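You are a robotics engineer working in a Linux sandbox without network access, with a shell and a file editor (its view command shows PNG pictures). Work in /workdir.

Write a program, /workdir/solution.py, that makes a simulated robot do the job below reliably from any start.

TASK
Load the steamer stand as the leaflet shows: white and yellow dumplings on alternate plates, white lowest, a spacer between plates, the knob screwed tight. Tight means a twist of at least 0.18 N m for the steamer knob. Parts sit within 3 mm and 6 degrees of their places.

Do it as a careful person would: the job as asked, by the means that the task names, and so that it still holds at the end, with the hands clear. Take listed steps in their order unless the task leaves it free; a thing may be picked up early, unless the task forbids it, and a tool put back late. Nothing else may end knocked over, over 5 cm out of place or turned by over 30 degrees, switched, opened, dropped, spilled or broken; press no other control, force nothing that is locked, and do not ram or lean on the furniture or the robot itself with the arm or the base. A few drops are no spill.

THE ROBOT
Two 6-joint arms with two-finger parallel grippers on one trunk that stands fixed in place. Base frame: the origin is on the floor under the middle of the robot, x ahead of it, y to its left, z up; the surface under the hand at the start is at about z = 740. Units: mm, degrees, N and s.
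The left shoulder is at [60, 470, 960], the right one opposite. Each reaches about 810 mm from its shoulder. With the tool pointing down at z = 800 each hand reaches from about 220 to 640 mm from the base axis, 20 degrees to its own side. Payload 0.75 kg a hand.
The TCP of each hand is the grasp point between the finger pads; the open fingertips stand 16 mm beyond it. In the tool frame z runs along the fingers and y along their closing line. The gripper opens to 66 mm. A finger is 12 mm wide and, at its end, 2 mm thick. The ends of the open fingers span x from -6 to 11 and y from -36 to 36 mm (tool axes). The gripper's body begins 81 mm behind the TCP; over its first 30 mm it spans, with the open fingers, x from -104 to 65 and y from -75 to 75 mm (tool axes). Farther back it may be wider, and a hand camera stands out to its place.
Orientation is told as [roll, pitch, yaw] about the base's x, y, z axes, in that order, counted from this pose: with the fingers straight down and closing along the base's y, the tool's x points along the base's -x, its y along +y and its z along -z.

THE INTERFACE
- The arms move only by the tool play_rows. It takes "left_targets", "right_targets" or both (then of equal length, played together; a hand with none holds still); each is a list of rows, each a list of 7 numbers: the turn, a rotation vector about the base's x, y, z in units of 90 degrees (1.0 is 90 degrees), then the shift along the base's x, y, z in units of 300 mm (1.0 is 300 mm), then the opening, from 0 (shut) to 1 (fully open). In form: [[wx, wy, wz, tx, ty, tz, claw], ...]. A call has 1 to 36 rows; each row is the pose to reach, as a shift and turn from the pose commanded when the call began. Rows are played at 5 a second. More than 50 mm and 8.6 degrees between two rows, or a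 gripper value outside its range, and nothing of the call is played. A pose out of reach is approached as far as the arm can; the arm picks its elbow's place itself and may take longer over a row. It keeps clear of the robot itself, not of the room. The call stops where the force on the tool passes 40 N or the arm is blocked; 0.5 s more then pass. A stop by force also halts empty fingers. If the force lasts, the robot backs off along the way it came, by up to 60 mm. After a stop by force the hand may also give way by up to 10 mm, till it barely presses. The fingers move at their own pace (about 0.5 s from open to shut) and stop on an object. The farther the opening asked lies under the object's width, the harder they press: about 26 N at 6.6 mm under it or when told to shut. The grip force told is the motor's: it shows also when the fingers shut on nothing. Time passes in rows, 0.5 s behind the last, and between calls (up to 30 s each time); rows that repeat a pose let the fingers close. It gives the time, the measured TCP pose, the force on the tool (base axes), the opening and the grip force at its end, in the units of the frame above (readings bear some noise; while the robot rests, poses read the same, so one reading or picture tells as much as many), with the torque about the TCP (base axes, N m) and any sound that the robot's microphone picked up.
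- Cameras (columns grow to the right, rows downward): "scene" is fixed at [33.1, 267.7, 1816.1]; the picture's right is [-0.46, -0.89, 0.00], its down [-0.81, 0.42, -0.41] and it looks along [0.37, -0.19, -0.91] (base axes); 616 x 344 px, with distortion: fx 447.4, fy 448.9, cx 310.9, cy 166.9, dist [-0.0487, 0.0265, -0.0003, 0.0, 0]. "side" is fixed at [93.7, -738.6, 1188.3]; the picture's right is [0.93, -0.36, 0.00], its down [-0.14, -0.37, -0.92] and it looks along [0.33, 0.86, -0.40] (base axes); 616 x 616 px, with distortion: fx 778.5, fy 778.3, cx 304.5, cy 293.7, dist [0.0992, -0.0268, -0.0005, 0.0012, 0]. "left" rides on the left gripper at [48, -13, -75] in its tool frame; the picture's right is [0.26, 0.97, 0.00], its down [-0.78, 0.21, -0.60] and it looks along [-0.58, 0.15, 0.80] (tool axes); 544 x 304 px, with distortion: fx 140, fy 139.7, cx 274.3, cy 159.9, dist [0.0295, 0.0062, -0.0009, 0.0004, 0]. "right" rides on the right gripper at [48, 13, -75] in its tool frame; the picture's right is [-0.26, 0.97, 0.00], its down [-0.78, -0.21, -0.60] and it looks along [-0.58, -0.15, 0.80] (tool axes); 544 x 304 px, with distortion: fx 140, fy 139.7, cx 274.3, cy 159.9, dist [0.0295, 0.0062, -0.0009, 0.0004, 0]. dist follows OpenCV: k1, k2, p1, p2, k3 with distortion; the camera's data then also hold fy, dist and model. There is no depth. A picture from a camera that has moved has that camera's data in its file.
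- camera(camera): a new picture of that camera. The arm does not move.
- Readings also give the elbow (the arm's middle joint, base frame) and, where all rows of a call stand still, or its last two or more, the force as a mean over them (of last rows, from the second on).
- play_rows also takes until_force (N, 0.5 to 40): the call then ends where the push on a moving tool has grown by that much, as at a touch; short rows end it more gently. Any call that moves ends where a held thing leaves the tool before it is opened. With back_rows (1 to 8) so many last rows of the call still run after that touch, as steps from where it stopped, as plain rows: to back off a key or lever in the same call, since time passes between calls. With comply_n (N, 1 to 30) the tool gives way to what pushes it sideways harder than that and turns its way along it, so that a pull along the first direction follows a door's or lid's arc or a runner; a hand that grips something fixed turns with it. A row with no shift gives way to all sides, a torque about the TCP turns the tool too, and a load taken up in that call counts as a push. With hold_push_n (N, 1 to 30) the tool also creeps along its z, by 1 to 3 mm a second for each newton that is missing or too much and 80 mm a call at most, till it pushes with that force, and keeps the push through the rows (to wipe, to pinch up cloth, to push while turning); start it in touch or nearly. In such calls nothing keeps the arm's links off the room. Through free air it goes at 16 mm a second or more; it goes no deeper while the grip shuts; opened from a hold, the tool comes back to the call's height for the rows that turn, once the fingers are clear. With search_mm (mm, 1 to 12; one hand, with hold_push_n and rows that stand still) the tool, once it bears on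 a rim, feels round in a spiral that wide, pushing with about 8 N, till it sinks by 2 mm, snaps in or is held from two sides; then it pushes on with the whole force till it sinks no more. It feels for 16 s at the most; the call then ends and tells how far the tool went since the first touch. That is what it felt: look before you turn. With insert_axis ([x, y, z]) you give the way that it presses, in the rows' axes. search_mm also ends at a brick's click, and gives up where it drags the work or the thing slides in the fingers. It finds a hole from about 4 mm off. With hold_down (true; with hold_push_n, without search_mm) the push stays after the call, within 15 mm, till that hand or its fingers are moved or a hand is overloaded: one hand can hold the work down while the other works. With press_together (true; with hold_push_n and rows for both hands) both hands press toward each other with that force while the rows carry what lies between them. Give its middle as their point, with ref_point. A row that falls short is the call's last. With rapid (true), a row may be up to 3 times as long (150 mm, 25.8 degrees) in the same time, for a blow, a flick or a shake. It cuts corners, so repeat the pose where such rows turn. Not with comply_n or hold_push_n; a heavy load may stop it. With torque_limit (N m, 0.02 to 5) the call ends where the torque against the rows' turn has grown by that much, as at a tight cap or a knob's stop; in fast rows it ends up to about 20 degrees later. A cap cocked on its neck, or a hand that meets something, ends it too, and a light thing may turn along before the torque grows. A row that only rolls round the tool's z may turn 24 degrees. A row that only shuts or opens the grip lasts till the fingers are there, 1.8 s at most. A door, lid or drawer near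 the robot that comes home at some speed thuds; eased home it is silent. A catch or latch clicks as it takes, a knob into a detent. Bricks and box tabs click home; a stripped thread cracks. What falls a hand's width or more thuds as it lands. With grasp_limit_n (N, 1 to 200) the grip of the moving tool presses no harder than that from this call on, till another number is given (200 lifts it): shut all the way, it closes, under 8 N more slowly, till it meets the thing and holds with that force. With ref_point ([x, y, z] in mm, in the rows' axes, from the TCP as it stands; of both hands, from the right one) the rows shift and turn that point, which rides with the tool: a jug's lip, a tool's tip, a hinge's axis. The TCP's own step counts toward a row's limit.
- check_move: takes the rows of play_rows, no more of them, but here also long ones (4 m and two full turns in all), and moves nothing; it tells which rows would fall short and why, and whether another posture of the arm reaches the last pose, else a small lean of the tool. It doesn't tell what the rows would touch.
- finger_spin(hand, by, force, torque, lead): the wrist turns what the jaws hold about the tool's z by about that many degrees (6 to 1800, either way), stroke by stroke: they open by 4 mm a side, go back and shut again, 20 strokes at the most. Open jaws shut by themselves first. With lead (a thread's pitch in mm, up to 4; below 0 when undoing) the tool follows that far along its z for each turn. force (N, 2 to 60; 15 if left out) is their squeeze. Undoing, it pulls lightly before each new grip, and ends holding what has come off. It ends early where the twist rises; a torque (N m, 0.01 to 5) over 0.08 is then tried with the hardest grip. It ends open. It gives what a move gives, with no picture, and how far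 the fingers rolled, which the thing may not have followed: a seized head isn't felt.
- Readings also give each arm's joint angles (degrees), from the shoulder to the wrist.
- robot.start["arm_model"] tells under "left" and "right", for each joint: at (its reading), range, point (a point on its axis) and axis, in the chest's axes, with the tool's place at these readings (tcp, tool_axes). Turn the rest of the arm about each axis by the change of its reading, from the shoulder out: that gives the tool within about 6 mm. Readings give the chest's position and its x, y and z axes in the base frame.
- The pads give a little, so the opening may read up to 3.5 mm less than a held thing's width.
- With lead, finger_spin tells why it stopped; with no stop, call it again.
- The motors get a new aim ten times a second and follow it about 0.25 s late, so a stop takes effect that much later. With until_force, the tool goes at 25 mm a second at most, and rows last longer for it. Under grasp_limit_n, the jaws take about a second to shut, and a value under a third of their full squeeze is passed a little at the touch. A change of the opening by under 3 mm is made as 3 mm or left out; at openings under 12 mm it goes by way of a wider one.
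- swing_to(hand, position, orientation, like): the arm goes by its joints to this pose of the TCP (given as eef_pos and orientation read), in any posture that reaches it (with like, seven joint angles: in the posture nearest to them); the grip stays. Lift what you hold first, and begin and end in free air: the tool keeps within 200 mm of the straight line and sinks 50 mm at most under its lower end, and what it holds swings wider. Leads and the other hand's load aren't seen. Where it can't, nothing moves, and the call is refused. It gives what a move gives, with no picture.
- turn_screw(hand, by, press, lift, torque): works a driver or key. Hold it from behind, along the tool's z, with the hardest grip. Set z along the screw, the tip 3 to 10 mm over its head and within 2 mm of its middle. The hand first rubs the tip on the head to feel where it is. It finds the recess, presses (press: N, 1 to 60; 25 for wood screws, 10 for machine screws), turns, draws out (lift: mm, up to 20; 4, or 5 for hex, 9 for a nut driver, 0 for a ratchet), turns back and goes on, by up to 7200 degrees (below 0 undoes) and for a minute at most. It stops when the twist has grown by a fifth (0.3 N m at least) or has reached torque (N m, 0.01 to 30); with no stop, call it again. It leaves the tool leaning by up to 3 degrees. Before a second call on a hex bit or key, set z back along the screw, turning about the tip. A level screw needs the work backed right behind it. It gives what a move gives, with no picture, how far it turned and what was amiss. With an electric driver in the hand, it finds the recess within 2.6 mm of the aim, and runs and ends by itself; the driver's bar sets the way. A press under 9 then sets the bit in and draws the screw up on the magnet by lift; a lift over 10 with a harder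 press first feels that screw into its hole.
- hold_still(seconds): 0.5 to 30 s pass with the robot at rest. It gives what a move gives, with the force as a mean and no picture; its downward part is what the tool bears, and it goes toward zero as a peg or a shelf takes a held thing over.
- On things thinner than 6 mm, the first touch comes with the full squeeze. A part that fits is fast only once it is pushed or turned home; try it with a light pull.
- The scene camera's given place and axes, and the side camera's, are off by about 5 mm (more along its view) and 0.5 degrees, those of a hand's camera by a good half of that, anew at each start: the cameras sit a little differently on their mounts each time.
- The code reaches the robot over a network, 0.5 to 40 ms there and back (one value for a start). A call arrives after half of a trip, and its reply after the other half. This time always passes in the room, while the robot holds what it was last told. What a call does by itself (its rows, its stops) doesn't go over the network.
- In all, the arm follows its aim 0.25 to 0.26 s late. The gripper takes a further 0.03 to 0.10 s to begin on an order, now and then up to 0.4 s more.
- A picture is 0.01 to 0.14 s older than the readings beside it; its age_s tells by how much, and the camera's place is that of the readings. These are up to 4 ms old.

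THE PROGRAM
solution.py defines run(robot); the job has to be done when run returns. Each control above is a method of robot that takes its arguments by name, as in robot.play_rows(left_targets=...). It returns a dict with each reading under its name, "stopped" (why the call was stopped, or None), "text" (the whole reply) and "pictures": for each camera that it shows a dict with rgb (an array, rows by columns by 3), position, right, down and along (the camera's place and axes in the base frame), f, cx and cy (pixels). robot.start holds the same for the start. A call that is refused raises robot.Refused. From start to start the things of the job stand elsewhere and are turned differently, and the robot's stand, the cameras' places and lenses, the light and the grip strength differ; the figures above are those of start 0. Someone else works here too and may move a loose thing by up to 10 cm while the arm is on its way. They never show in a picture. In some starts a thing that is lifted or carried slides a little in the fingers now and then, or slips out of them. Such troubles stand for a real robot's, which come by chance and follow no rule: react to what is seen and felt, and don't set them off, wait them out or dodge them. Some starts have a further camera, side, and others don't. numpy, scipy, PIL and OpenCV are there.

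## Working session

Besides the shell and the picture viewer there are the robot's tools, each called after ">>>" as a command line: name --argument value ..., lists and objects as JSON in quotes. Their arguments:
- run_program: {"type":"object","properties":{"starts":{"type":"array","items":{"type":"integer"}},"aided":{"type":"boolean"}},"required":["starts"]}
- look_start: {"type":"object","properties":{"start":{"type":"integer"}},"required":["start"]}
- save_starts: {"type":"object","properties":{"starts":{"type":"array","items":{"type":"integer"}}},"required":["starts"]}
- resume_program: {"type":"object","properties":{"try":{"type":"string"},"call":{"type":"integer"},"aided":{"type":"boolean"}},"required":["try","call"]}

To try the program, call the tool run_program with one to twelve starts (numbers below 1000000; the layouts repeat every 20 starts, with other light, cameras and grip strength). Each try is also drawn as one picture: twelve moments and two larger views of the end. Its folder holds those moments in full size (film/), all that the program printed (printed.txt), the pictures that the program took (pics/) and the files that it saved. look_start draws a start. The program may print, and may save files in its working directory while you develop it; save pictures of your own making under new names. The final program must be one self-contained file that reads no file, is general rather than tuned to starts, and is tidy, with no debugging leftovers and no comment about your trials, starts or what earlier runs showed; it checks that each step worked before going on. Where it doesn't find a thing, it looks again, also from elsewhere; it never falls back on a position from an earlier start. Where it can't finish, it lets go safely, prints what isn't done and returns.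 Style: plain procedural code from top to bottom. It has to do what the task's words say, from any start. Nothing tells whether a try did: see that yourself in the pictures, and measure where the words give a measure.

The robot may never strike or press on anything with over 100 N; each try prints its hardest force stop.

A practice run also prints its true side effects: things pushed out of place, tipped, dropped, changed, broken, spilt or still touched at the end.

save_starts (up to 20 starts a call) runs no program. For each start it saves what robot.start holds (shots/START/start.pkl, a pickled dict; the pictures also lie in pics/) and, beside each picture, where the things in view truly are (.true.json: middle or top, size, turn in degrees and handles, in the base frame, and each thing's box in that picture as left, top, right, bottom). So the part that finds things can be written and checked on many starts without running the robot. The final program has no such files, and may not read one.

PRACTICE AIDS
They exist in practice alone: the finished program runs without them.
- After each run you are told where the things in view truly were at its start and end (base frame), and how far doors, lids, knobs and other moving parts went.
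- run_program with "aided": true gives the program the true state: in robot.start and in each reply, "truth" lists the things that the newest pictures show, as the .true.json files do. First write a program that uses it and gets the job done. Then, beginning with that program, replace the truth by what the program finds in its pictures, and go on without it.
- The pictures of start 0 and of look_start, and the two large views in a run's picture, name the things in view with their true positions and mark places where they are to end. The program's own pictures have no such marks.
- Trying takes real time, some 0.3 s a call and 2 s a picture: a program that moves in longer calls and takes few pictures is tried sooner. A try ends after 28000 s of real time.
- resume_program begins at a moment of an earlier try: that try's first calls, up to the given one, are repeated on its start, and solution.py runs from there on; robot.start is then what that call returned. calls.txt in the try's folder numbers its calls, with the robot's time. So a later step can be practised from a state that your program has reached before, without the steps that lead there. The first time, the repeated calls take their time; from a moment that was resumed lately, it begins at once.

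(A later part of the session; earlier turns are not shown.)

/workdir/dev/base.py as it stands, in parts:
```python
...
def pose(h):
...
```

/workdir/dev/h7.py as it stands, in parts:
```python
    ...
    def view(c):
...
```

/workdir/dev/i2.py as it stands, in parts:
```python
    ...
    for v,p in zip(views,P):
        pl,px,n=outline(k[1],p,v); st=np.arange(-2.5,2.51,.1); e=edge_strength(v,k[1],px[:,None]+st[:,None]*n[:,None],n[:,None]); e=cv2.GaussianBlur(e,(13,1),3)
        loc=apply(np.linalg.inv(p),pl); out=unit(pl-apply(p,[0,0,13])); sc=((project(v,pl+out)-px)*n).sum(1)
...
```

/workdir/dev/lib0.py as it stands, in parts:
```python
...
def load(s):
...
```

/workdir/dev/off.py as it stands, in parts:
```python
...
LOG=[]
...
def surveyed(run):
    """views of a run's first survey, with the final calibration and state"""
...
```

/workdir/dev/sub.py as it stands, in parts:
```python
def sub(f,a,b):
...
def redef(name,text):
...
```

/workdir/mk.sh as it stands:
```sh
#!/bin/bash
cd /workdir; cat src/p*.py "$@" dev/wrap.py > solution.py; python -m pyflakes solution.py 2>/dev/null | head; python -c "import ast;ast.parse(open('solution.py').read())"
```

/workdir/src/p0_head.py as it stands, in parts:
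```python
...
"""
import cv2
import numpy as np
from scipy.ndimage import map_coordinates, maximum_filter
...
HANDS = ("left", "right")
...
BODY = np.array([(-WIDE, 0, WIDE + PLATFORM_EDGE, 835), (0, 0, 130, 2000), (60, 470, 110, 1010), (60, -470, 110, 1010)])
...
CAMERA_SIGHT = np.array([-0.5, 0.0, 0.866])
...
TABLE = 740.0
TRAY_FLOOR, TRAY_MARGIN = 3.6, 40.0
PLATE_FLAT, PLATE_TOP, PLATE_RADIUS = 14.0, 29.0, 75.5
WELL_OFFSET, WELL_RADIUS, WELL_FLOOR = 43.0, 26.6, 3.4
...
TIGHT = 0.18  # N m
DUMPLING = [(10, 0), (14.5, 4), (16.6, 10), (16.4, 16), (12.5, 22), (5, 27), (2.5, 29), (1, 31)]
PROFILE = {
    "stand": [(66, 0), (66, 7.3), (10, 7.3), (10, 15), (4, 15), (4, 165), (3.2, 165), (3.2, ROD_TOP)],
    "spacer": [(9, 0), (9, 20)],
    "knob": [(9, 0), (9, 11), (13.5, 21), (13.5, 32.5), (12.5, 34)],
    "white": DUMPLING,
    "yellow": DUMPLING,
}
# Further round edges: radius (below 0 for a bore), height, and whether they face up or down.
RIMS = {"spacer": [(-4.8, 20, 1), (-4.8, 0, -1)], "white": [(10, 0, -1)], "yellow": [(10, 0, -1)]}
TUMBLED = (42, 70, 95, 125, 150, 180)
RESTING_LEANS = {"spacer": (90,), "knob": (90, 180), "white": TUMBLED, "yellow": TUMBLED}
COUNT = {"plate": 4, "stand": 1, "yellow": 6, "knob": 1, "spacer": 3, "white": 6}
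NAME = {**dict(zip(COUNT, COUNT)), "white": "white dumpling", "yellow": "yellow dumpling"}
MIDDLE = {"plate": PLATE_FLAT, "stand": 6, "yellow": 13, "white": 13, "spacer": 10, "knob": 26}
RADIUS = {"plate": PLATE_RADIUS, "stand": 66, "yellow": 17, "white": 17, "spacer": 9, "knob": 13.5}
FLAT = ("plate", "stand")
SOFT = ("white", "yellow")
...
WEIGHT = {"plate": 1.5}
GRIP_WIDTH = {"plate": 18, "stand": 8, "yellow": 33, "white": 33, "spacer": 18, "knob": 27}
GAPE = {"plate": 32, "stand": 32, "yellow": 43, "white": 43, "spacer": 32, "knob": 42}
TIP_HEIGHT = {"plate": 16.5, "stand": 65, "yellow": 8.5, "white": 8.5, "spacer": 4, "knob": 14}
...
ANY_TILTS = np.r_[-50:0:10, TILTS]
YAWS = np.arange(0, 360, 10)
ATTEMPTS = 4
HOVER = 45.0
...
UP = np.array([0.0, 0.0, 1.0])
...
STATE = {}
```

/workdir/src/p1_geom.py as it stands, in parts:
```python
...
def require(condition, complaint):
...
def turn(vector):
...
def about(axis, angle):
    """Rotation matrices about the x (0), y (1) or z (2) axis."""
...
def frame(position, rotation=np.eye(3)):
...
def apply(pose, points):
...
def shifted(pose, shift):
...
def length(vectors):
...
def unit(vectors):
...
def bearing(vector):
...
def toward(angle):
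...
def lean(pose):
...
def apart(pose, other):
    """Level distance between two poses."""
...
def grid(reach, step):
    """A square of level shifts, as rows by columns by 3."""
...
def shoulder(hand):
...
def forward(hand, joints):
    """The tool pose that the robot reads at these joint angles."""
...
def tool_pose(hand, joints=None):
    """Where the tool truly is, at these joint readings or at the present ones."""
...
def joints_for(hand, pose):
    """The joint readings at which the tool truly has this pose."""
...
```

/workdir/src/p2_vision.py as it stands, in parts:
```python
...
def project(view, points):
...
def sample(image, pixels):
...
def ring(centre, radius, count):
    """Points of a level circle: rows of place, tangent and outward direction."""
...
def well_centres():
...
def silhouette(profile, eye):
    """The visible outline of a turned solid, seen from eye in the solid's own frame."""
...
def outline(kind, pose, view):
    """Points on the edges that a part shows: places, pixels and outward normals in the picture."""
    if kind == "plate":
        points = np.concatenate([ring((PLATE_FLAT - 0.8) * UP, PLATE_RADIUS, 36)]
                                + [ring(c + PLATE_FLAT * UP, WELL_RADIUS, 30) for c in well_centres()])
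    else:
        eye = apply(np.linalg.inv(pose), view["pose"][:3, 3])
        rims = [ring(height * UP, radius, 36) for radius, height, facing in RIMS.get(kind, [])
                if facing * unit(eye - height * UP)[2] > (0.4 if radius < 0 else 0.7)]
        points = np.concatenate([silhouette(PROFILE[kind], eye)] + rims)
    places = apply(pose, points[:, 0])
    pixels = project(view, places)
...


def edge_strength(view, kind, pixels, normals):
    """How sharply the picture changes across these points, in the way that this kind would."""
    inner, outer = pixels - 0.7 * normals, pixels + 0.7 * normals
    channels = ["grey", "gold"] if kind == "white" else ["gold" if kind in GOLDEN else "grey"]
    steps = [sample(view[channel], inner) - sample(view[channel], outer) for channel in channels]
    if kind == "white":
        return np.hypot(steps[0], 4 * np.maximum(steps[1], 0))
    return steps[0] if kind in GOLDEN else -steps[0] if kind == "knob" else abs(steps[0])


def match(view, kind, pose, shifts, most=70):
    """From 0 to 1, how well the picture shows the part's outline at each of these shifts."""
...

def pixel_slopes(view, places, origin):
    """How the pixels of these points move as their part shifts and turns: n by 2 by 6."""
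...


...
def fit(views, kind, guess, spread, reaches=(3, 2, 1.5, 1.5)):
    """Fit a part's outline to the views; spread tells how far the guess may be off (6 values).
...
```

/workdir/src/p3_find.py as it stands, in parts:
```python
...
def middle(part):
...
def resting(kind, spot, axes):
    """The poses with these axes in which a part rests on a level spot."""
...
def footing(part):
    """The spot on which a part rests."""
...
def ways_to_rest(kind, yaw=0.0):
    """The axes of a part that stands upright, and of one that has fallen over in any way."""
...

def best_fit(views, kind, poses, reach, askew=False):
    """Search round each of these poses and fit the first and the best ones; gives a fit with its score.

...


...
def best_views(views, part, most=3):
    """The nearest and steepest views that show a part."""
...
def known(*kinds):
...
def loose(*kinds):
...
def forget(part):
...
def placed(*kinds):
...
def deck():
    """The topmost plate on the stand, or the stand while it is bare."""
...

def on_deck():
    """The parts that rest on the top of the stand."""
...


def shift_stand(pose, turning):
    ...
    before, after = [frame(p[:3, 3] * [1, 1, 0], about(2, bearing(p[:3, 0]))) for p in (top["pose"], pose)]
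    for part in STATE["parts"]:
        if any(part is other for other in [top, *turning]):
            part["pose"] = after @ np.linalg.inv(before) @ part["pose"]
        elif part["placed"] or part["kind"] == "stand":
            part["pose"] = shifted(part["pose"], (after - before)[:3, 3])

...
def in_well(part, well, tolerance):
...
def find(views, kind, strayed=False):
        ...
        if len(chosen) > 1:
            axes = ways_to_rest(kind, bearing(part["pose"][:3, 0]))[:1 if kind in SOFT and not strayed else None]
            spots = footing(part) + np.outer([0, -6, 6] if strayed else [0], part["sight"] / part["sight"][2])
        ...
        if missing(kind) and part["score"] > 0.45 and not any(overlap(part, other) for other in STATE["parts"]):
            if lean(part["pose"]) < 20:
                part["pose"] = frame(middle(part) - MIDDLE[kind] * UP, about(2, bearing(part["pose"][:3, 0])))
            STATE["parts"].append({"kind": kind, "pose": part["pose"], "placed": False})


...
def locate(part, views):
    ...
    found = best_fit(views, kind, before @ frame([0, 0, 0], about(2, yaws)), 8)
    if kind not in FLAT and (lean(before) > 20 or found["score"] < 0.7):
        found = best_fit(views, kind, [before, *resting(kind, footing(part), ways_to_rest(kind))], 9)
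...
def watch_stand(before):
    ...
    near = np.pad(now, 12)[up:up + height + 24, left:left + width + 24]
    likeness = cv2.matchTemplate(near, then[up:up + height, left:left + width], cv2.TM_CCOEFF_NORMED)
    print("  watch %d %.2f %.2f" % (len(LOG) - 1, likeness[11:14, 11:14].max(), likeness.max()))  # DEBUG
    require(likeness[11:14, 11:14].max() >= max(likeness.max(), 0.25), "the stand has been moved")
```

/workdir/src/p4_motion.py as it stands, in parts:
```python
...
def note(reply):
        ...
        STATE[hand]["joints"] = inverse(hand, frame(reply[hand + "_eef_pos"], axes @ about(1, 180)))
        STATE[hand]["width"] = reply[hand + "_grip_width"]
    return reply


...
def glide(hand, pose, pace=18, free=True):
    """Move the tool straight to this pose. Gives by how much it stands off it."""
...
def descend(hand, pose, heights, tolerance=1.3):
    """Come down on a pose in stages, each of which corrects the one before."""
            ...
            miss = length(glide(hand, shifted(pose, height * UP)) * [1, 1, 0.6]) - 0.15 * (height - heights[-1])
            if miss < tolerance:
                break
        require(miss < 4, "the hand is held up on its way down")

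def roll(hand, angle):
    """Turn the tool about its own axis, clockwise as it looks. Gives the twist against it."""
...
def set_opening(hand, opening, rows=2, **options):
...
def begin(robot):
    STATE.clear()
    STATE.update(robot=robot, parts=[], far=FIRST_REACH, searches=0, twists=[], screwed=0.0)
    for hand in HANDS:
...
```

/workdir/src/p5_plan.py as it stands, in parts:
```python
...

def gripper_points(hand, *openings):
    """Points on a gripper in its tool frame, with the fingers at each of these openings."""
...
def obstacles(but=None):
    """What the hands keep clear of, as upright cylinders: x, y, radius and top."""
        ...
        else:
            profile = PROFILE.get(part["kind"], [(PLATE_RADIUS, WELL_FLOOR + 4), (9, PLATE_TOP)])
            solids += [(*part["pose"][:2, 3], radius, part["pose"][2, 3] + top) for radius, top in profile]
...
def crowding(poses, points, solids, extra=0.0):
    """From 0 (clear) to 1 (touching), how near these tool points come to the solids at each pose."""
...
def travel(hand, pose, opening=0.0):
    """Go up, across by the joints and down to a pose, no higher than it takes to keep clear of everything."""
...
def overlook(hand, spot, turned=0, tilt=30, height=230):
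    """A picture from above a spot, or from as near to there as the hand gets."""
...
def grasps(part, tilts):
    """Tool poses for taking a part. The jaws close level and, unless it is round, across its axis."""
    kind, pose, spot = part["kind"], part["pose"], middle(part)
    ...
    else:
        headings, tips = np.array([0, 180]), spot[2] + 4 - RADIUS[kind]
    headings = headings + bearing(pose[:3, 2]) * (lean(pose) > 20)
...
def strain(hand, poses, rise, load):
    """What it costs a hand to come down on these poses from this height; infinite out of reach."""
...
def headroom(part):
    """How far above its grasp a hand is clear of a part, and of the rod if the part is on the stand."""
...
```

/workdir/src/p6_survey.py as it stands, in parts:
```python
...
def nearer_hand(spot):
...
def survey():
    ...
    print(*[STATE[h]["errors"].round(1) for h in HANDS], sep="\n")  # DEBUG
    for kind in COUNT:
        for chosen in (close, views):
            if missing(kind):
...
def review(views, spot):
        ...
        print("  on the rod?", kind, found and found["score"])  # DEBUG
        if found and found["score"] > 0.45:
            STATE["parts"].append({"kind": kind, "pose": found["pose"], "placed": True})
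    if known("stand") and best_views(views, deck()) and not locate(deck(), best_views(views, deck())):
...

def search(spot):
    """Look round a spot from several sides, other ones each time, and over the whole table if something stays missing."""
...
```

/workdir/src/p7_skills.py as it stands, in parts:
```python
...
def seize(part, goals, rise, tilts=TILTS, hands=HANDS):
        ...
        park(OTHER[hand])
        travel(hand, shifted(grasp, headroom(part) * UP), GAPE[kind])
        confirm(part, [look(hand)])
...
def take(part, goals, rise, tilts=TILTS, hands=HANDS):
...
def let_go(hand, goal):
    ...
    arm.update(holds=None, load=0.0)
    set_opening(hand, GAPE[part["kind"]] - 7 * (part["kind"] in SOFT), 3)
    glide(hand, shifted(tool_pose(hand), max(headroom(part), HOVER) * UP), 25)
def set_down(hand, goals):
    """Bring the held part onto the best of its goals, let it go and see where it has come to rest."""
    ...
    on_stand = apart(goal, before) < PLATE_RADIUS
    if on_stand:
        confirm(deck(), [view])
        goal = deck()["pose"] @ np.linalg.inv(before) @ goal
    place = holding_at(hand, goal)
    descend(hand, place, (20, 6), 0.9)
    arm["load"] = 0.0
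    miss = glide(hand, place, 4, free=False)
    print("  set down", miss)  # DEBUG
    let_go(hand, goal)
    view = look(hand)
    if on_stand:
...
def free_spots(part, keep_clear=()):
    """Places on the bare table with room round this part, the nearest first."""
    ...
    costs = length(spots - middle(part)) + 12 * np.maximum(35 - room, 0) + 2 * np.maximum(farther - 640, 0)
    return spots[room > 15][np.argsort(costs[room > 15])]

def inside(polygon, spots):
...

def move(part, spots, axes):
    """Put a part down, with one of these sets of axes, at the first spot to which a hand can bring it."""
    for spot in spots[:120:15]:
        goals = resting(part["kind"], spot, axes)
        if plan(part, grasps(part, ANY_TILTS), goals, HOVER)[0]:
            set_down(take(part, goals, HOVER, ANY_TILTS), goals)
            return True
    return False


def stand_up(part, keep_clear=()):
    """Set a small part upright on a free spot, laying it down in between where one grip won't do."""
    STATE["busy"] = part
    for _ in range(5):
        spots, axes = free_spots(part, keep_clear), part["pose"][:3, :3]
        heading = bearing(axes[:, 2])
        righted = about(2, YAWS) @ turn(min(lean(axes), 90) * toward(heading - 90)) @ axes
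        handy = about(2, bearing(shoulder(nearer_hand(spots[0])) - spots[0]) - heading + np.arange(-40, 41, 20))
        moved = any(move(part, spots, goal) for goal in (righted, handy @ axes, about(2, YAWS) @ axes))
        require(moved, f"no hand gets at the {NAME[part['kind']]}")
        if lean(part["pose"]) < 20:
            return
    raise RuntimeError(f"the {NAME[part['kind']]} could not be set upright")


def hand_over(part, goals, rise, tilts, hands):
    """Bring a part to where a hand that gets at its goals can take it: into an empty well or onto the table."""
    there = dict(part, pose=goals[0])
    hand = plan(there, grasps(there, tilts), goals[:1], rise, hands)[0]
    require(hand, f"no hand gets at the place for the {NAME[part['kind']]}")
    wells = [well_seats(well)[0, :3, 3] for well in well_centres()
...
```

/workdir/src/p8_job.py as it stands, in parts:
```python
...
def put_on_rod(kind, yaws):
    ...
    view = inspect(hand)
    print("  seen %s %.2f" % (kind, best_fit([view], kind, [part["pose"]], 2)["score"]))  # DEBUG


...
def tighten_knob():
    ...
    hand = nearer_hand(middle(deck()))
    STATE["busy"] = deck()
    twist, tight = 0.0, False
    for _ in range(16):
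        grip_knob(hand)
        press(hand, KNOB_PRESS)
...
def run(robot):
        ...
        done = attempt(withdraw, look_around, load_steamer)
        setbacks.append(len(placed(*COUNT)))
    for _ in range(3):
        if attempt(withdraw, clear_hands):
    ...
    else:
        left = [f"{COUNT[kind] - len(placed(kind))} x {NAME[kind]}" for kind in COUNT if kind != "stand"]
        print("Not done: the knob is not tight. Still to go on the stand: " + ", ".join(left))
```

```bash
cd /workdir && cat > dev/i3.py <<'E'
exec(open('dev/off.py').read())
import time
I=pickle.load(open('/tmp/di.pkl','rb'))
RIMS['white']=RIMS['yellow']=[]
DUMPLING[:]=[(12, 0), (15.5, 5), (16.7, 10), (16.4, 16), (12.2, 22), (5.2, 27), (3, 29), (1, 31)]
def surface():
    c=np.array([(0,0),*DUMPLING],float); n=unit(np.diff(c,axis=0)[:,::-1]*[1,-1])
    ang=np.degrees(np.arctan2(c[:,0],13-c[:,1])); mid=(ang[1:]+ang[:-1])/2
    a=np.r_[0,ang[1]-2,ang[1]+2,mid[1:],180]; t=np.degrees(np.arctan2(n[:,0],-n[:,1])); return a,np.r_[0,0,t[1]-5,t[1:],t[-1]]
A,Tn=surface(); print(A.round(),Tn.round())
def shading(v,pose):
    c=apply(pose,[0,0,13]); e=unit(v['pose'][:3,3]-c); x=unit(np.cross(e,[1,0,0])); y=np.cross(e,x)
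    g=grid(.8,.06).reshape(-1,3)[:,:2]; g=g[length(g)<.8]; d=g[:,:1]*x+g[:,1:]*y+np.sqrt(1-length(g)**2)[:,None]*e
    ax=pose[:3,2]; ang=np.degrees(np.arccos(np.clip(-d@ax,-1,1))); C=np.array([(0,0),*DUMPLING],float)
    rad=np.interp(ang,np.degrees(np.arctan2(C[:,0],13-C[:,1])),length(C-[0,13]))
    t=np.radians(np.interp(ang,A,Tn))[:,None]; n=-np.cos(t)*ax+np.sin(t)*unit(d-(d@ax)[:,None]*ax)
    u=project(v,c+rad[:,None]*d); ok=sample(v['free'],u)>.99; b=sample(v['grey'],u)[ok]
    if ok.sum()<100: return 0
    base=np.c_[np.ones(len(g)),g,g**2,g[:,0]*g[:,1]][ok]
    r=[np.var(b-M@np.linalg.lstsq(M,b,rcond=None)[0]) for M in (base,np.c_[base,n[ok]])]
    return 1-r[1]/r[0]
H=[(0,0)]+[(l,h) for l in (50,91,133) for h in range(0,360,20)]+[(180,0)]
for k,t,views,P,h0 in I:
    views=views[:4]; t0=time.time(); S=[]
    for l,h in H:
        R=about(2,h)@about(1,l); s=[]
        for v,p in zip(views,P):
            Q=frame(apply(p,[0,0,13])-13*R[:,2],R); f=fit([v],k[1],Q,[3,3,1,0,0,0],(2,1.5)); s.append((match(v,k[1],f['pose'],np.zeros(3),200)+.3*f['share'],shading(v,f['pose'])))
        S.append(np.mean(s,0))
    S=np.array(S); S=np.c_[S,S.sum(1)]
    print(k[0][9:],k[1][0],t['tilt'],h0,'|',*['%s %.2f up %.2f |'%(H[S[:,j].argmax()],S[:,j].max(),S[0,j]) for j in range(3)],'2nd %.2f'%S[[abs(l-t['tilt'])>20 for l,h in H],2].max(),'%.1fs'%(time.time()-t0))
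E
python dev/i3.py
```

```text
[  0.  41.  45.  53.  71.  90. 113. 143. 165. 173. 180.] [  0.   0.  50.  55.  77.  93. 125. 144. 138. 135. 135.]
6 w 132 270 | (133, 280) 1.20 up 1.20 | (133, 280) 0.74 up 0.45 | (133, 280) 1.94 up 1.64 | 2nd 1.64 2.1s
6 w 133 285 | (133, 280) 1.15 up 0.94 | (133, 280) 0.32 up 0.25 | (133, 280) 1.47 up 1.19 | 2nd 1.19 1.9s
6 w 0 0 | (0, 0) 1.23 up 1.23 | (0, 0) 0.29 up 0.29 | (0, 0) 1.52 up 1.52 | 2nd 1.50 1.9s
6 w 0 0 | (0, 0) 1.16 up 1.16 | (0, 0) 0.35 up 0.35 | (0, 0) 1.51 up 1.51 | 2nd 1.43 1.9s
6 y 133 255 | (133, 20) 1.24 up 1.23 | (133, 40) 0.56 up 0.47 | (133, 40) 1.80 up 1.71 | 2nd 1.71 1.4s
6 w 133 195 | (133, 200) 1.14 up 1.12 | (133, 200) 0.51 up 0.50 | (133, 200) 1.65 up 1.62 | 2nd 1.62 2.0s
6 w 132 330 | (133, 240) 1.04 up 0.92 | (133, 280) 0.68 up 0.39 | (133, 280) 1.72 up 1.31 | 2nd 1.31 1.3s
11 w 133 330 | (133, 0) 1.18 up 1.16 | (133, 20) 0.67 up 0.40 | (133, 20) 1.85 up 1.56 | 2nd 1.56 3.0s
11 w 133 60 | (133, 20) 1.18 up 1.16 | (133, 40) 0.76 up 0.39 | (133, 40) 1.94 up 1.55 | 2nd 1.55 3.1s
11 w 0 0 | (0, 0) 1.19 up 1.19 | (180, 0) 0.42 up 0.36 | (180, 0) 1.59 up 1.54 | 2nd 1.59 2.4s
11 w 0 0 | (133, 0) 1.17 up 1.16 | (0, 0) 0.43 up 0.43 | (0, 0) 1.59 up 1.59 | 2nd 1.48 3.1s
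11 y 91 300 | (91, 300) 1.12 up 0.89 | (91, 300) 0.38 up 0.09 | (91, 300) 1.50 up 0.98 | 2nd 1.13 2.6s
11 w 0 0 | (0, 0) 1.20 up 1.20 | (0, 0) 0.39 up 0.39 | (0, 0) 1.59 up 1.59 | 2nd 1.49 2.0s
4 w 0 0 | (0, 0) 1.24 up 1.24 | (0, 0) 0.52 up 0.52 | (0, 0) 1.76 up 1.76 | 2nd 1.60 3.2s
4 w 0 0 | (133, 80) 1.14 up 1.11 | (0, 0) 0.31 up 0.31 | (0, 0) 1.41 up 1.41 | 2nd 1.37 2.6s
4 y 0 0 | (180, 0) 1.27 up 1.27 | (0, 0) 0.36 up 0.36 | (0, 0) 1.63 up 1.63 | 2nd 1.56 2.4s
4 y 0 0 | (180, 0) 1.22 up 1.20 | (0, 0) 0.47 up 0.47 | (0, 0) 1.67 up 1.67 | 2nd 1.50 2.3s
4 w 0 0 | (0, 0) 1.23 up 1.23 | (0, 0) 0.57 up 0.57 | (0, 0) 1.80 up 1.80 | 2nd 1.60 2.9s
4 w 0 0 | (180, 0) 1.22 up 1.22 | (0, 0) 0.31 up 0.31 | (0, 0) 1.53 up 1.53 | 2nd 1.44 2.8s
4 w 0 0 | (0, 0) 1.23 up 1.23 | (0, 0) 0.46 up 0.46 | (0, 0) 1.69 up 1.69 | 2nd 1.55 3.1s
```

```bash
cd /workdir && cat dev/sub.py; cat > dev/i4.py <<'E'
import pickle,glob,sys,numpy as np
for f in sorted(sum([glob.glob(f'runs/{a}*/log.pkl') for a in sys.argv[1:]],[])):
    L=pickle.load(open(f,'rb')); out=[]; F=[]
    for i,(n,kw,r,st) in enumerate(L):
        if n!='play_rows': continue
        h='left' if 'left_targets' in kw else 'right'; z=r[h+'_contact_force'][2]; F.append(z)
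        if z>13 and not r[h+'_eef_pos'][2]>915: out.append('%d:%d'%(i,z))
    print(f[5:16],np.percentile(F,[50,90,99]).round(),*out[:14])
E
python dev/i4.py 021 024
```

```text
def sub(f,a,b):
    import glob
    f=glob.glob(f'/workdir/src/{f}*.py')[0]; s=open(f).read(); assert s.count(a)>=1,(f,a); open(f,'w').write(s.replace(a,b))
def redef(name,text):
    import glob,re
    for f in glob.glob('/workdir/src/p*.py'):
        s=open(f).read(); m=re.search(r'^def %s\(.*?(?=\n\n\n|\n*\Z)'%name,s,re.S|re.M)
        if m:
            if text.strip(): s=s[:m.start()]+text.strip('\n')+s[m.end():]
            else: s=s[:m.start()-3]+s[m.end():]
            open(f,'w').write(s); return
    raise KeyError(name)
021_start20 [3. 6. 7.]
021_start21 [1. 5. 7.]
021_start22 [1. 6. 8.]
021_start29 [ 3.  6. 14.]
021_start30 [2. 6. 7.]
021_start37 [3. 5. 6.]
024_start40 [ 3.  6. 14.]
024_start41 [ 3.  6. 16.]
024_start42 [ 1.  7. 33.] 140:18 141:31 162:21 163:32 184:20 185:32 206:21 207:33
024_start45 [1. 5. 7.]
024_start46 [-0.  5.  5.]
024_start47 [3. 6. 8.]
024_start48 [ 3.  6. 16.]
024_start51 [ 3.  6. 16.]
```

```bash
cd /workdir && cp -r src /tmp/src_024 && cat > /tmp/e1.py <<'E'
import sys; sys.path.insert(0,'dev')
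from sub import *
sub('p0','import cv2\n','from functools import lru_cache\n\nimport cv2\n')
sub('p0','TRAY_FLOOR, TRAY_MARGIN = 3.6, 40.0','TRAY_FLOOR, TRAY_RIM, TRAY_MARGIN = 3.6, 14.0, 40.0')
sub('p0','[(10, 0), (14.5, 4), (16.6, 10), (16.4, 16), (12.5, 22), (5, 27), (2.5, 29), (1, 31)]','[(12, 0), (15.5, 5), (16.7, 10), (16.4, 16), (12.2, 22), (5.2, 27), (3, 29), (1, 31)]')
sub('p0','''# Further round edges: radius (below 0 for a bore), height, and whether they face up or down.
RIMS = {"spacer": [(-4.8, 20, 1), (-4.8, 0, -1)], "white": [(10, 0, -1)], "yellow": [(10, 0, -1)]}
TUMBLED = (42, 70, 95, 125, 150, 180)''','''# The mouths of a bore: radius, height, and whether they face up or down.
BORES = {"spacer": [(4.8, 20, 1), (4.8, 0, -1)]}
# How much a step in brightness and a step in gold count toward a part's edge.
CONTRAST = {"plate": (1, 0), "stand": (1, 0), "white": (1, 4), "yellow": (0, 1), "spacer": (0.5, 1)}
TUMBLED = (45, 68, 91, 112, 133, 156, 180)''')
sub('p0','"yellow": 43, "white": 43,','"yellow": 42, "white": 42,')
sub('p0','ATTEMPTS = 4','ATTEMPTS = 6\nHELD_UP = 16.0  # N; the joints\' friction alone reads less')
sub('p2','''        rims = [ring(height * UP, radius, 36) for radius, height, facing in RIMS.get(kind, [])
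                if facing * unit(eye - height * UP)[2] > (0.4 if radius < 0 else 0.7)]
        points = np.concatenate([silhouette(PROFILE[kind], eye)] + rims)''','''        mouths = [ring(height * UP, -radius, 36) for radius, height, facing in BORES.get(kind, [])
                  if facing * unit(eye - height * UP)[2] > 0.4]
        points = np.concatenate([silhouette(PROFILE[kind], eye)] + mouths)''')
redef('edge_strength','''
def edge_strength(view, kind, pixels, normals):
    """How sharply the picture changes across these points, in the way that this kind would."""
    inner, outer = pixels - 0.7 * normals, pixels + 0.7 * normals
    grey, gold = [weight and weight * (sample(view[channel], inner) - sample(view[channel], outer))
                  for channel, weight in zip(("grey", "gold"), CONTRAST.get(kind, (1, 0)))]
    return -grey if kind == "knob" else gold if kind == "yellow" else np.hypot(grey, np.maximum(gold, 0))
''')
sub('p2','def pixel_slopes(','''def shading(view, pose):
    """From 0 to 1, how much better a dumpling at this pose explains its light and shade than a ball would."""
    centre, axis = apply(pose, MIDDLE["white"] * UP), pose[:3, 2]
    corners = np.array([(0, 0), *DUMPLING]) - (0, MIDDLE["white"])
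    latitudes, slopes = bearing(corners), bearing(np.diff(corners, axis=0)) - 90
    disc = grid(0.8, 0.06)[length(grid(0.8, 0.06)) < 0.8]
    eye = unit(view["pose"][:3, 3] - centre)
    rays = (disc + np.outer(np.sqrt(1 - length(disc) ** 2), UP)) @ turn(180 * unit(eye + UP))
    latitude = np.degrees(np.arcsin(np.clip(rays @ axis, -1, 1)))
    knots = np.r_[latitudes[1] - 2, latitudes[1] + 2, (latitudes[1:-1] + latitudes[2:]) / 2]
    facing = toward(np.interp(latitude, knots, np.r_[slopes[:2], slopes[1:]]))
    normals = facing[:, :1] * unit(rays - np.outer(rays @ axis, axis)) + facing[:, 1:2] * axis
    pixels = project(view, centre + np.interp(latitude, latitudes, length(corners))[:, None] * rays)
    free = sample(view["free"], pixels) > 0.99
    if free.sum() < 100:
        return 0.0
    grey, (x, y, _) = sample(view["grey"], pixels[free]), disc[free].T
    ball = np.c_[np.ones(len(x)), x, y, x * x, x * y, y * y]
    rests = [np.var(grey - terms @ np.linalg.lstsq(terms, grey, rcond=None)[0]) + 0.01
             for terms in (ball, np.c_[ball, normals[free]])]
    return 1 - rests[1] / rests[0]


def pixel_slopes(''')
sub('p3','def best_fit(','''def brass_shows(view, pose):
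    """Whether a spacer's place looks more golden than what lies round it."""
    centre = apply(pose, 14 * UP)
    inner, outer = [sample(view["gold"], project(view, points))
                    for points in (centre + grid(6, 2), ring(centre, 16, 24)[:, 0])]
    print("  brass %.0f" % (inner.mean() - np.median(outer)))  # DEBUG
    return inner.mean() > np.median(outer) + 5


def best_fit(''')
redef('on_deck','''
def lying_on(flat):
    """The parts that rest on a plate or on the stand's foot."""
    return [part for part in STATE["parts"] if part is not flat and -3 < (middle(part) - middle(flat))[2] < 35
            and length((middle(part) - middle(flat))[:2]) < RADIUS[flat["kind"]]]


def floor_under(spot):
    """The height of what lies under a spot: the table, the tray, the stand's foot, a plate or a well."""
    floors = [TABLE + TRAY_FLOOR * (inside(STATE["tray"], [spot])[0] > 8)]
    for flat in known(*FLAT):
        local = apply(np.linalg.inv(flat["pose"]), spot)
        if length(local[:2]) < RADIUS[flat["kind"]] and local[2] > -4:
            sunk = length((well_centres() - local)[:, :2]).min() < 10
            height = PROFILE["stand"][1][1] if flat["kind"] == "stand" else WELL_FLOOR if sunk else PLATE_FLAT
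            floors.append(flat["pose"][2, 3] + height)
    return max(floors)
''')
for f in ('p3','p6','p7','p8'): sub(f,'on_deck()','lying_on(deck())')
sub('p3','''            axes = ways_to_rest(kind, bearing(part["pose"][:3, 0]))[:1 if kind in SOFT and not strayed else None]''','''            axes = ways_to_rest(kind, bearing(part["pose"][:3, 0]))[:1 if kind in SOFT else None]''')
sub('p3','''            if lean(part["pose"]) < 20:
                part["pose"] = frame(middle(part) - MIDDLE[kind] * UP, about(2, bearing(part["pose"][:3, 0])))
            STATE["parts"].append({"kind": kind, "pose": part["pose"], "placed": False})
''','''            STATE["parts"].append({"kind": kind, "pose": straightened(part), "placed": False,
                                   "doubtful": "table" in STATE})


def straightened(part):
    """The pose of a part, made upright if it nearly is."""
    if lean(part["pose"]) > 20:
        return part["pose"]
    return frame(middle(part) - MIDDLE[part["kind"]] * UP, about(2, bearing(part["pose"][:3, 0])))
''')
sub('p3','if kind not in FLAT and (lean(before)','if kind not in FLAT + SOFT and (lean(before)')
sub('p4','''        STATE[hand]["width"] = reply[hand + "_grip_width"]
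''','''        STATE[hand]["width"] = reply[hand + "_grip_width"]
        STATE[hand]["push"] = reply[hand + "_contact_force"][2]
''')
sub('p4','''            if miss < tolerance:
                break
        require(miss < 4, "the hand is held up on its way down")''','''            require(STATE[hand]["push"] < HELD_UP or miss < tolerance, "the hand is held up on its way down")
            if miss < tolerance:
                break
        require(miss < 4, "the hand does not get where it should")''')
sub('p4','searches=0, twists','searches=0, failed=[], twists')
sub('p5','def gripper_points(','@lru_cache\ndef gripper_points(')
sub('p5','''    for part in STATE["parts"]:
        if part is but:
            continue
''','''    if "tray" in STATE:
        corners = STATE["tray"] + 9 * unit(STATE["tray"].mean(0) - STATE["tray"])
        rim = np.linspace(corners, np.roll(corners, 1, 0), 20, endpoint=False).reshape(-1, 2)
        solids += [(x, y, 7, TABLE + TRAY_RIM) for x, y in rim]
    for part in STATE["parts"]:
        if part is but:
            continue
''')
sub('p5','''            profile = PROFILE.get(part["kind"], [(PLATE_RADIUS, WELL_FLOOR + 4), (9, PLATE_TOP)])''','''            # The fingertips may dip into the wells of the plate that they work on.
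            dip = but is not None and (apart(but["pose"], part["pose"]) < 60 or but["kind"] in SOFT and part["placed"])
            profile = PROFILE.get(part["kind"], [(PLATE_RADIUS, PLATE_FLAT - 8 * dip), (9, PLATE_TOP)])''')
sub('p5','''    """Tool poses for taking a part. The jaws close level and, unless it is round, across its axis."""''','''    """Tool poses for taking a part. The jaws close level: on its round, or on a lying spacer's ends."""''')
sub('p5','''        headings, tips = np.array([0, 180]), spot[2] + 4 - RADIUS[kind]''','''        headings, tips = YAWS[::9 if kind == "spacer" else 18], spot[2] + 4.5 - RADIUS[kind]''')
redef('plan','''
def room_at(hand, kind, pose, solids):
    """How wide a hand at this pose may open round a part, and what any lack of room costs."""
    # The robot keeps clear of its own body by its readings.
    read = forward(hand, joints_for(hand, pose))
    narrow = GRIP_WIDTH[kind] + 6
    for opening, nearest, cost in ((GAPE[kind], 0.5, 0), (narrow, 0.9, 3)):
        points = gripper_points(hand, opening, narrow)
        nearness = crowding([pose], points, solids)[0]
        if nearness < nearest and crowding([read], points, BODY)[0] < nearest - 0.2:
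            return opening, cost + 4 * nearness
    return narrow, np.inf


def failures_at(pose):
    """How often something has just gone wrong with a hand at about this pose."""
    return sum(apart(pose, other) < 25 and np.trace(pose[:3, :3].T @ other[:3, :3]) > 2.8 for other in STATE["failed"])


def plan(part, picks, goals, rise, hands=HANDS):
    """The best way to bring a part to one of its goals: hand, tool pose at the pick, goal and cost."""
    places = goals @ np.linalg.inv(part["pose"]) @ picks[:, None]
    solids, load = obstacles(part), WEIGHT.get(part["kind"], 0.0)
    best = (None, None, None, np.inf)
    for hand in hands:
        held = bool(STATE[hand]["holds"])
        pick_cost, pick_roll = strain(hand, picks[:, None], headroom(part), load)
        place_cost, place_roll = strain(hand, places, rise, load)
        # The camera measures best what lies straight below it.
        slant = 1 + picks[:, None, 2, :3] @ CAMERA_SIGHT
        costs = (0 if held else pick_cost) + place_cost + 2 * slant
        costs += abs(pick_roll - place_roll) / 400 + abs(pick_roll - STATE[hand]["joints"][5]) / 2000
        costs[(abs(places[..., 2, 1]) > (0.3 if held else 0.1)) | (places[..., 2, 2] > -0.4)] = np.inf
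        crowded = {}
        for i, j in zip(*np.unravel_index(np.argsort(costs, None), costs.shape)):
            cost = costs[i, j]
            if cost >= best[3]:
                break
            for pose in [shifted(places[i, j], 5 * UP)] if held else [picks[i], places[i, j]]:
                key = (pose + 0.0012).round(2).tobytes()
                if key not in crowded and cost < best[3]:
                    crowded[key] = room_at(hand, part["kind"], pose, solids)[1] + 2 * failures_at(pose)
                cost += crowded.get(key, np.inf)
            if cost < best[3]:
                best = (hand, picks[i], goals[j], cost)
    return best
''')
sub('p6','''        if found and found["score"] > 0.45:
            STATE["parts"].append({"kind": kind, "pose": found["pose"], "placed": True})''','''        if found and (all(brass_shows(view, seats[0]) for view in chosen) if kind == "spacer" else found["score"] > 0.45):
            pose = seats[0] if kind == "spacer" else found["pose"]
            STATE["parts"].append({"kind": kind, "pose": pose, "placed": True, "doubtful": False})''')
sub('p6','def search(spot):','''def examine(part):
    """Look at a small part closely from all sides, to tell just where it rests and which way up."""
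    kind, spot = part["kind"], middle(part)
    views = [overlook(nearer_hand(spot), spot, turned, tilt, spot[2] - TABLE + 55)
             for turned, tilt in ((90, -15), (180, -25), (270, -15), (335, 5))]
    views = best_views(views, part, 4)
    found = len(views) > 1 and best_fit(views, kind, [part["pose"]], 6, True)
    if found:
        spot = footing(found)
        askew = abs(spot[2] - floor_under(spot)) > 4
        poses = resting(kind, spot if askew else np.r_[spot[:2], floor_under(spot)], ways_to_rest(kind))
        scores = np.array([np.mean([likeness(view, kind, pose) for view in views]) for pose in poses])
        scores[0] += 0.04
        found = best_fit(views, kind, [poses[scores.argmax()]], 4, askew)
        print("  examine", len(LOG) - 1, kind, len(views), spot, floor_under(spot), middle(found), "lean %.0f head %.0f best %.2f up %.2f score %.2f" % (lean(found["pose"]), bearing(found["pose"][:3, 2]), scores.max(), scores[0], found["score"]))  # DEBUG
        if found["score"] < 0.35:
            forget(part)
            raise RuntimeError(f"the {NAME[kind]} is not where it seemed to be")
        part["pose"] = straightened(found)
    part["doubtful"] = False


def likeness(view, kind, pose):
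    found = best_fit([view], kind, [pose], 4)
    return found["score"] + 0.3 * found["share"] + (shading(view, found["pose"]) if kind in SOFT else 0)


def search(spot):''')
sub('p3','likeness = cv2','agreement = cv2'); sub('p3','likeness[','agreement['); sub('p3','likeness.max','agreement.max')
sub('p7','travel(hand, shifted(grasp, headroom(part) * UP), GAPE[kind])','travel(hand, shifted(grasp, headroom(part) * UP), room_at(hand, kind, grasp, obstacles(part))[0])')
sub('p7','''    set_opening(hand, GAPE[part["kind"]] - 7 * (part["kind"] in SOFT), 3)''','''    set_opening(hand, room_at(hand, part["kind"], tool_pose(hand), obstacles(part))[0], 3)''')
sub('p7','''    descend(hand, place, (20, 6), 0.9)
    arm["load"] = 0.0
    miss = glide(hand, place, 4, free=False)
    print("  set down", miss)  # DEBUG
''','''    if on_stand:
        # The plate turns at the least touch, so the fingers stay just above its well.
        descend(hand, place, (20, 8), 0.9)
        place = shifted(place, 2.5 * UP)
    else:
        descend(hand, place, (20, 6), 0.9)
    arm["load"] = 0.0
    glide(hand, place, 4, free=False)
    print("  set down", (tool_pose(hand) - place)[:3, 3])  # DEBUG
''')
sub('p7','''    return spots[room > 15][np''','''    for pose in STATE["failed"]:
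        costs += 100 * (apart(frame(spots), pose) < 40)
    return spots[room > 15][np''')
redef('move','''
def move(part, spots, axes):
    """Put a part down, with one of these sets of axes, at the first spot to which a hand brings it with ease."""
    ways = []
    for spot in spots[:120:15]:
        goals = resting(part["kind"], spot, axes)
        ways.append((plan(part, grasps(part, ANY_TILTS), goals, HOVER)[3] + 0.2 * len(ways), len(ways), goals))
        if ways[-1][0] < 4:
            break
    cost, _, goals = min(ways)
    if cost < np.inf:
        set_down(take(part, goals, HOVER, ANY_TILTS), goals)
    return cost < np.inf
''')
redef('stand_up','''
def stand_up(part, keep_clear=()):
    """Set a small part upright on a free spot, laying it down in between where one grip won't do."""
    STATE["busy"] = part
    for _ in range(5):
        spots, axes = free_spots(part, keep_clear), part["pose"][:3, :3]
        require(len(spots), "the table has no free spot")
        heading, tumbled = bearing(axes[:, 2]), part["kind"] in SOFT and lean(axes) > 20
        angles = sorted({min(lean(axes), most) for most in ((105, 92, 42) if tumbled else (92,))}, reverse=True)
        righted = [about(2, YAWS) @ turn(angle * toward(heading - 90)) @ axes for angle in angles]
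        handy = about(2, bearing(shoulder(nearer_hand(spots[0])) - spots[0]) - heading + np.arange(-40, 41, 20))
        moved = any(move(part, spots, goal) for goal in (*righted[:2], handy @ axes, about(2, YAWS) @ axes))
        require(moved, f"no hand gets at the {NAME[part['kind']]}")
        if tumbled:
            part["doubtful"] = True
            examine(part)
        if lean(part["pose"]) < 20:
            return
    raise RuntimeError(f"the {NAME[part['kind']]} could not be set upright")
''')
sub('p7','((105, 92, 42) if tumbled else (92,))','(92 + 13 * tumbled, 92)'); sub('p7','*righted[:2]','*righted')
sub('p8','''    print("  seen %s %.2f" % (kind, best_fit([view], kind, [part["pose"]], 2)["score"]))  # DEBUG
''','''    if kind == "spacer" and not brass_shows(view, part["pose"]):
        forget(part)
        raise RuntimeError("the spacer does not show on the rod")
''')
sub('p8','''    for part in sorted(lying_on(deck()), key=lambda part: -middle(part)[2]):
        if not part["placed"] and not (part["kind"] in SOFT and any(in_well(part, well, 9) for well in well_centres())):
            stand_up(part)
''','''    for flat in [deck(), *loose("plate")]:
        for part in sorted(lying_on(flat), key=lambda part: -middle(part)[2]):
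            seated = part["kind"] in SOFT and any(in_well(part, well, 9) for well in well_centres())
            if not part["placed"] and not seated:
                stand_up(part)
''')
sub('p8','''    STATE["busy"] = deck()


def clear''','''    for part in loose(*RESTING_LEANS):
        if part["doubtful"]:
            STATE["busy"] = part
            examine(part)
    STATE["busy"] = deck()


def clear''')
sub('p8','''        setbacks.append(len(placed(*COUNT)))
''','''        if len(placed(*COUNT)) not in setbacks:
            STATE["failed"] = []
        STATE["failed"] += [tool_pose(hand) for hand in HANDS]
        setbacks.append(len(placed(*COUNT)))
''')
sub('p8','''for kind in COUNT if kind != "stand"]''','''for kind in COUNT
                if kind != "stand" and len(placed(kind)) < COUNT[kind]]''')
sub('p8','''Still to go on the stand: " + ", ".join(left))''','''Still to go on the stand:", ", ".join(left) or "nothing")''')
E
python /tmp/e1.py && ./mk.sh && cat dev/sim.py dev/g2.py
```

```text
"""kinematic dry run of the whole job"""
import sys,io,contextlib,time,traceback
exec(open('dev/off.py').read())
NOTES=[]
def play(hand,path,**o):
    arm=STATE[hand]; LOG.append(0)
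    if joint_margin(path).min()<-3.5: NOTES.append('limit@%d %s'%(len(LOG),path[joint_margin(path).argmin()].round()))
    part=arm['holds'] or STATE.get('busy')
    c=crowding(tool_pose(hand,path),gripper_points(hand,max(arm['opening'],GRIP_WIDTH[part['kind']])),obstacles(part)[:9].tolist() and np.delete(obstacles(part),[5,6,7,8],0))
    if c.max()>.95: NOTES.append('touch@%d %s %s'%(len(LOG),part['kind'],tool_pose(hand,path[c.argmax()])[:3,3].round()))
    arm.update(expected=path[-1],joints=path[-1],borne=arm['load'],width=arm['opening'] or GRIP_WIDTH[part['kind']])
    if arm['holds']: part['pose']=tool_pose(hand)@arm['grip']
    return {hand+'_ft_torque':np.zeros(3)}
look=lambda hand:{'hand':hand}
locate=lambda *a:True
gauge=watch_stand=lambda *a:None
plate_depth=lambda h:0
best_fit=lambda *a:{'score':0}
seen_on_rod=lambda *a:True
tighten_knob=lambda:None
def setup(s):
    parts,err=pickle.load(open(f'dev/state{s}.pkl','rb'))
    begin(types.SimpleNamespace(start=pickle.load(open(f'shots/{s}/start.pkl','rb')),Refused=KeyError))
    STATE['parts']=parts
    for h in HANDS: STATE[h].update(errors=err[h],joints=PARKED*1.,expected=PARKED*1.)
    import inspect as _i
    src=open('src/p6_survey.py').read(); a=src.rindex('    STATE["far"] = max'); b=src.index('\n\n\n',a)
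    exec('if 1:\n'+src[a:b],globals()); STATE['busy']=deck(); NOTES.clear(); LOG.clear()
if __name__=='__main__':
  for s in map(int,sys.argv[1:]):
    setup(s); buf=io.StringIO(); t=time.time(); p0=middle(deck())
    with contextlib.redirect_stdout(buf): ok=attempt(load_steamer)
    T=[l.split() for l in buf.getvalue().splitlines() if l.startswith('== take')]
    print(s,ok,p0[:2].round(),middle(deck())[:2].round(),'R%d'%length((middle(deck())-shoulder('right'))[:2]),' '.join((l[2][:2].upper() if l[4]=='left' else l[2][:2])+l[-1] for l in T),'t%d'%(time.time()-t),NOTES[:4],[l for l in buf.getvalue().splitlines() if l.startswith('Mis')],flush=True)
import sys,time; sys.path.insert(0,'dev')
exec(open('dev/off.py').read())
for run in sys.argv[1:]:
    V=surveyed(run); t=time.time(); print(run)
    STATE['parts']=known(*FLAT,'yellow')
    for k in ('knob','spacer','white'): find(V[14:],k)
    for k in filter(missing,COUNT): print(' again',end=''); find(V,k)
    print('  t %.0f'%(time.time()-t),[k for k in COUNT if missing(k)])
```

```bash
cd /workdir && sed -i 's/^seen_on_rod=.*/brass_shows=lambda *a:True/' dev/sim.py && cat > dev/i5.py <<'E'
exec(open('dev/off.py').read())
import time
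I=pickle.load(open('/tmp/di.pkl','rb'))
for k,t,views,P,h0 in I[:13]:
    t0=time.time(); A=ways_to_rest(k[1])
    S=np.array([np.mean([likeness(v,k[1],frame(apply(p,[0,0,13])-13*R[:,2],R)) for v,p in zip(views[:4],P)]) for R in A]); b=A[S.argmax()]
    print(k[0][9:],k[1][0],t['tilt'],h0,'| %d %d %.2f up %.2f'%(lean(b),bearing(b[:,2])%360,S.max(),S[0]),'%.1fs'%(time.time()-t0))
E
cat > /tmp/mkstate.py <<'E'
exec(open('dev/off.py').read())
for run,s in (('024_start46',6),('024_start51',11)):
    surveyed(run); pickle.dump((STATE['parts'],{h:STATE[h]['errors'] for h in HANDS}),open(f'dev/state{s}.pkl','wb'))
E
python /tmp/mkstate.py
(python dev/i5.py > /tmp/o1.txt; python dev/g2.py 024_start46 024_start42 024_start47 021_start37 | grep -v knob | cut -c1-200 >> /tmp/o1.txt) & python dev/sim.py 2 5 6 7 11 0 10 9 2>&1 | cut -c1-300; wait; cat /tmp/o1.txt
```

```text
2 True [512.   1.] [402. -54.] R538 kn30 sp10 st47 PL47 SP47 wh37 wh30 wh30 PL47 sp30 ye37 ye20 ye30 PL42 sp30 wh30 wh30 wh30 PL47 ye30 ye30 ye20 kn0 t45 [] []
5 True [524.  25.] [434. -80.] R539 kn20 st47 PL47 sp47 wh42 wh30 wh30 PL47 sp30 ye30 ye30 ye20 PL47 SP47 wh30 wh30 wh30 PL47 ye37 ye30 ye20 kn0 t36 [] []
6 True [549. -43.] [449. -98.] R538 kn37 SP37 st47 PL47 sp47 wh30 wh30 wh20 PL47 sp30 ye42 ye30 ye20 PL47 sp20 wh37 wh20 wh20 PL47 ye30 ye20 ye30 KN20 kn0 t29 [] []
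7 True [498.  16.] [403. -54.] R539 SP20 kn20 st47 PL47 SP47 wh37 wh30 wh30 PL47 SP37 ye37 ye30 ye20 PL42 SP42 wh30 wh30 wh30 PL47 ye30 ye30 ye20 kn0 t43 [] []
11 True [ 508. -148.] [448. -98.] R537 SP30 st47 pl47 sp47 wh47 wh30 wh30 PL47 sp20 ye42 ye30 ye20 PL47 SP47 wh37 wh30 wh30 PL47 ye37 ye30 ye20 kn0 t20 [] []
0 True [385.  61.] [380.  36.] R598 ST47 PL47 SP47 WH37 wh30 wh30 PL47 SP47 ye47 ye42 ye30 PL37 sp37 wh42 wh37 wh30 PL30 ye37 ye37 ye30 KN0 t59 [] []
10 True [571.  61.] [396.  51.] R619 kn37 SP37 sp37 ST47 PL47 SP47 wh47 wh37 wh30 PL47 sp37 ye42 ye37 ye30 PL37 sp37 wh42 wh37 wh30 PL30 ye47 ye42 ye42 KN-50 KN0 t37 [] []
9 True [418. -37.] [428. -77.] R537 kn30 st47 PL47 sp47 wh42 wh30 wh30 PL47 sp20 ye47 ye20 ye30 PL47 sp30 wh30 wh30 wh30 PL47 ye37 ye30 ye20 kn0 t42 [] []
6 w 132 270 | 133 270 1.84 up 1.64 6.3s
6 w 133 285 | 133 270 1.45 up 1.22 6.5s
6 w 0 0 | 156 29 1.59 up 1.52 6.5s
6 w 0 0 | 156 330 1.56 up 1.52 7.1s
6 y 133 255 | 133 29 1.86 up 1.71 4.7s
6 w 133 195 | 0 0 1.63 up 1.63 6.8s
6 w 132 330 | 133 270 1.54 up 1.44 3.5s
11 w 133 330 | 133 0 1.71 up 1.56 6.5s
11 w 133 60 | 133 29 1.75 up 1.55 6.8s
11 w 0 0 | 156 300 1.61 up 1.54 4.7s
11 w 0 0 | 0 0 1.59 up 1.59 5.7s
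11 y 91 300 | 91 300 1.52 up 0.98 5.2s
11 w 0 0 | 0 0 1.58 up 1.58 4.2s
024_start46
  find spacer (334,11,749)0.90 (334,11,749)0.90 (398,31,749)0.89 (432,-53,749)0.87 (844,5,748)0.55L89
  find white (447,-292,756)0.82 (473,-345,756)0.81 (522,-318,756)0.81 (499,-268,756)0.79 (547,-370,756)0.78 (496,-397,756)0.69 (436,-55,756)0.49 (376,-86,756)0.39
  t 27 []
024_start42
  find spacer (353,76,749)0.93 (280,110,749)0.90 (388,-90,749)0.89 (280,110,749)0.89 (793,-32,749)0.49L90
  find white (340,-234,756)0.85 (395,-237,755)0.84 (340,-234,756)0.83 (346,-174,756)0.82 (402,-181,755)0.82 (389,-293,756)0.81 (333,-289,756)0.79 (390,-287,756)0.39
  t 24 []
024_start47
  find spacer (366,28,749)0.93 (379,113,750)0.93 (308,86,749)0.91 (807,55,748)0.54L89 (814,79,749)0.44L90
  find white (396,-185,755)0.86 (349,-252,756)0.86 (349,-252,756)0.86 (403,-241,756)0.85 (411,-298,756)0.84 (340,-192,756)0.82 (355,-308,756)0.75 (340,-58,756)0.60
  t 28 []
021_start37
  find spacer (358,13,749)0.92 (452,17,749)0.88 (461,-70,750)0.85 (850,-109,749)0.34L89 (810,-79,748)0.32L89
  find white (531,-158,756)0.80 (477,-217,756)0.79 (532,-213,756)0.79 (533,-270,756)0.77 (475,-157,756)0.75 (476,-273,756)0.73 (559,206,756)0.13 (463,-145,756)0.10
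  t 23 []
```

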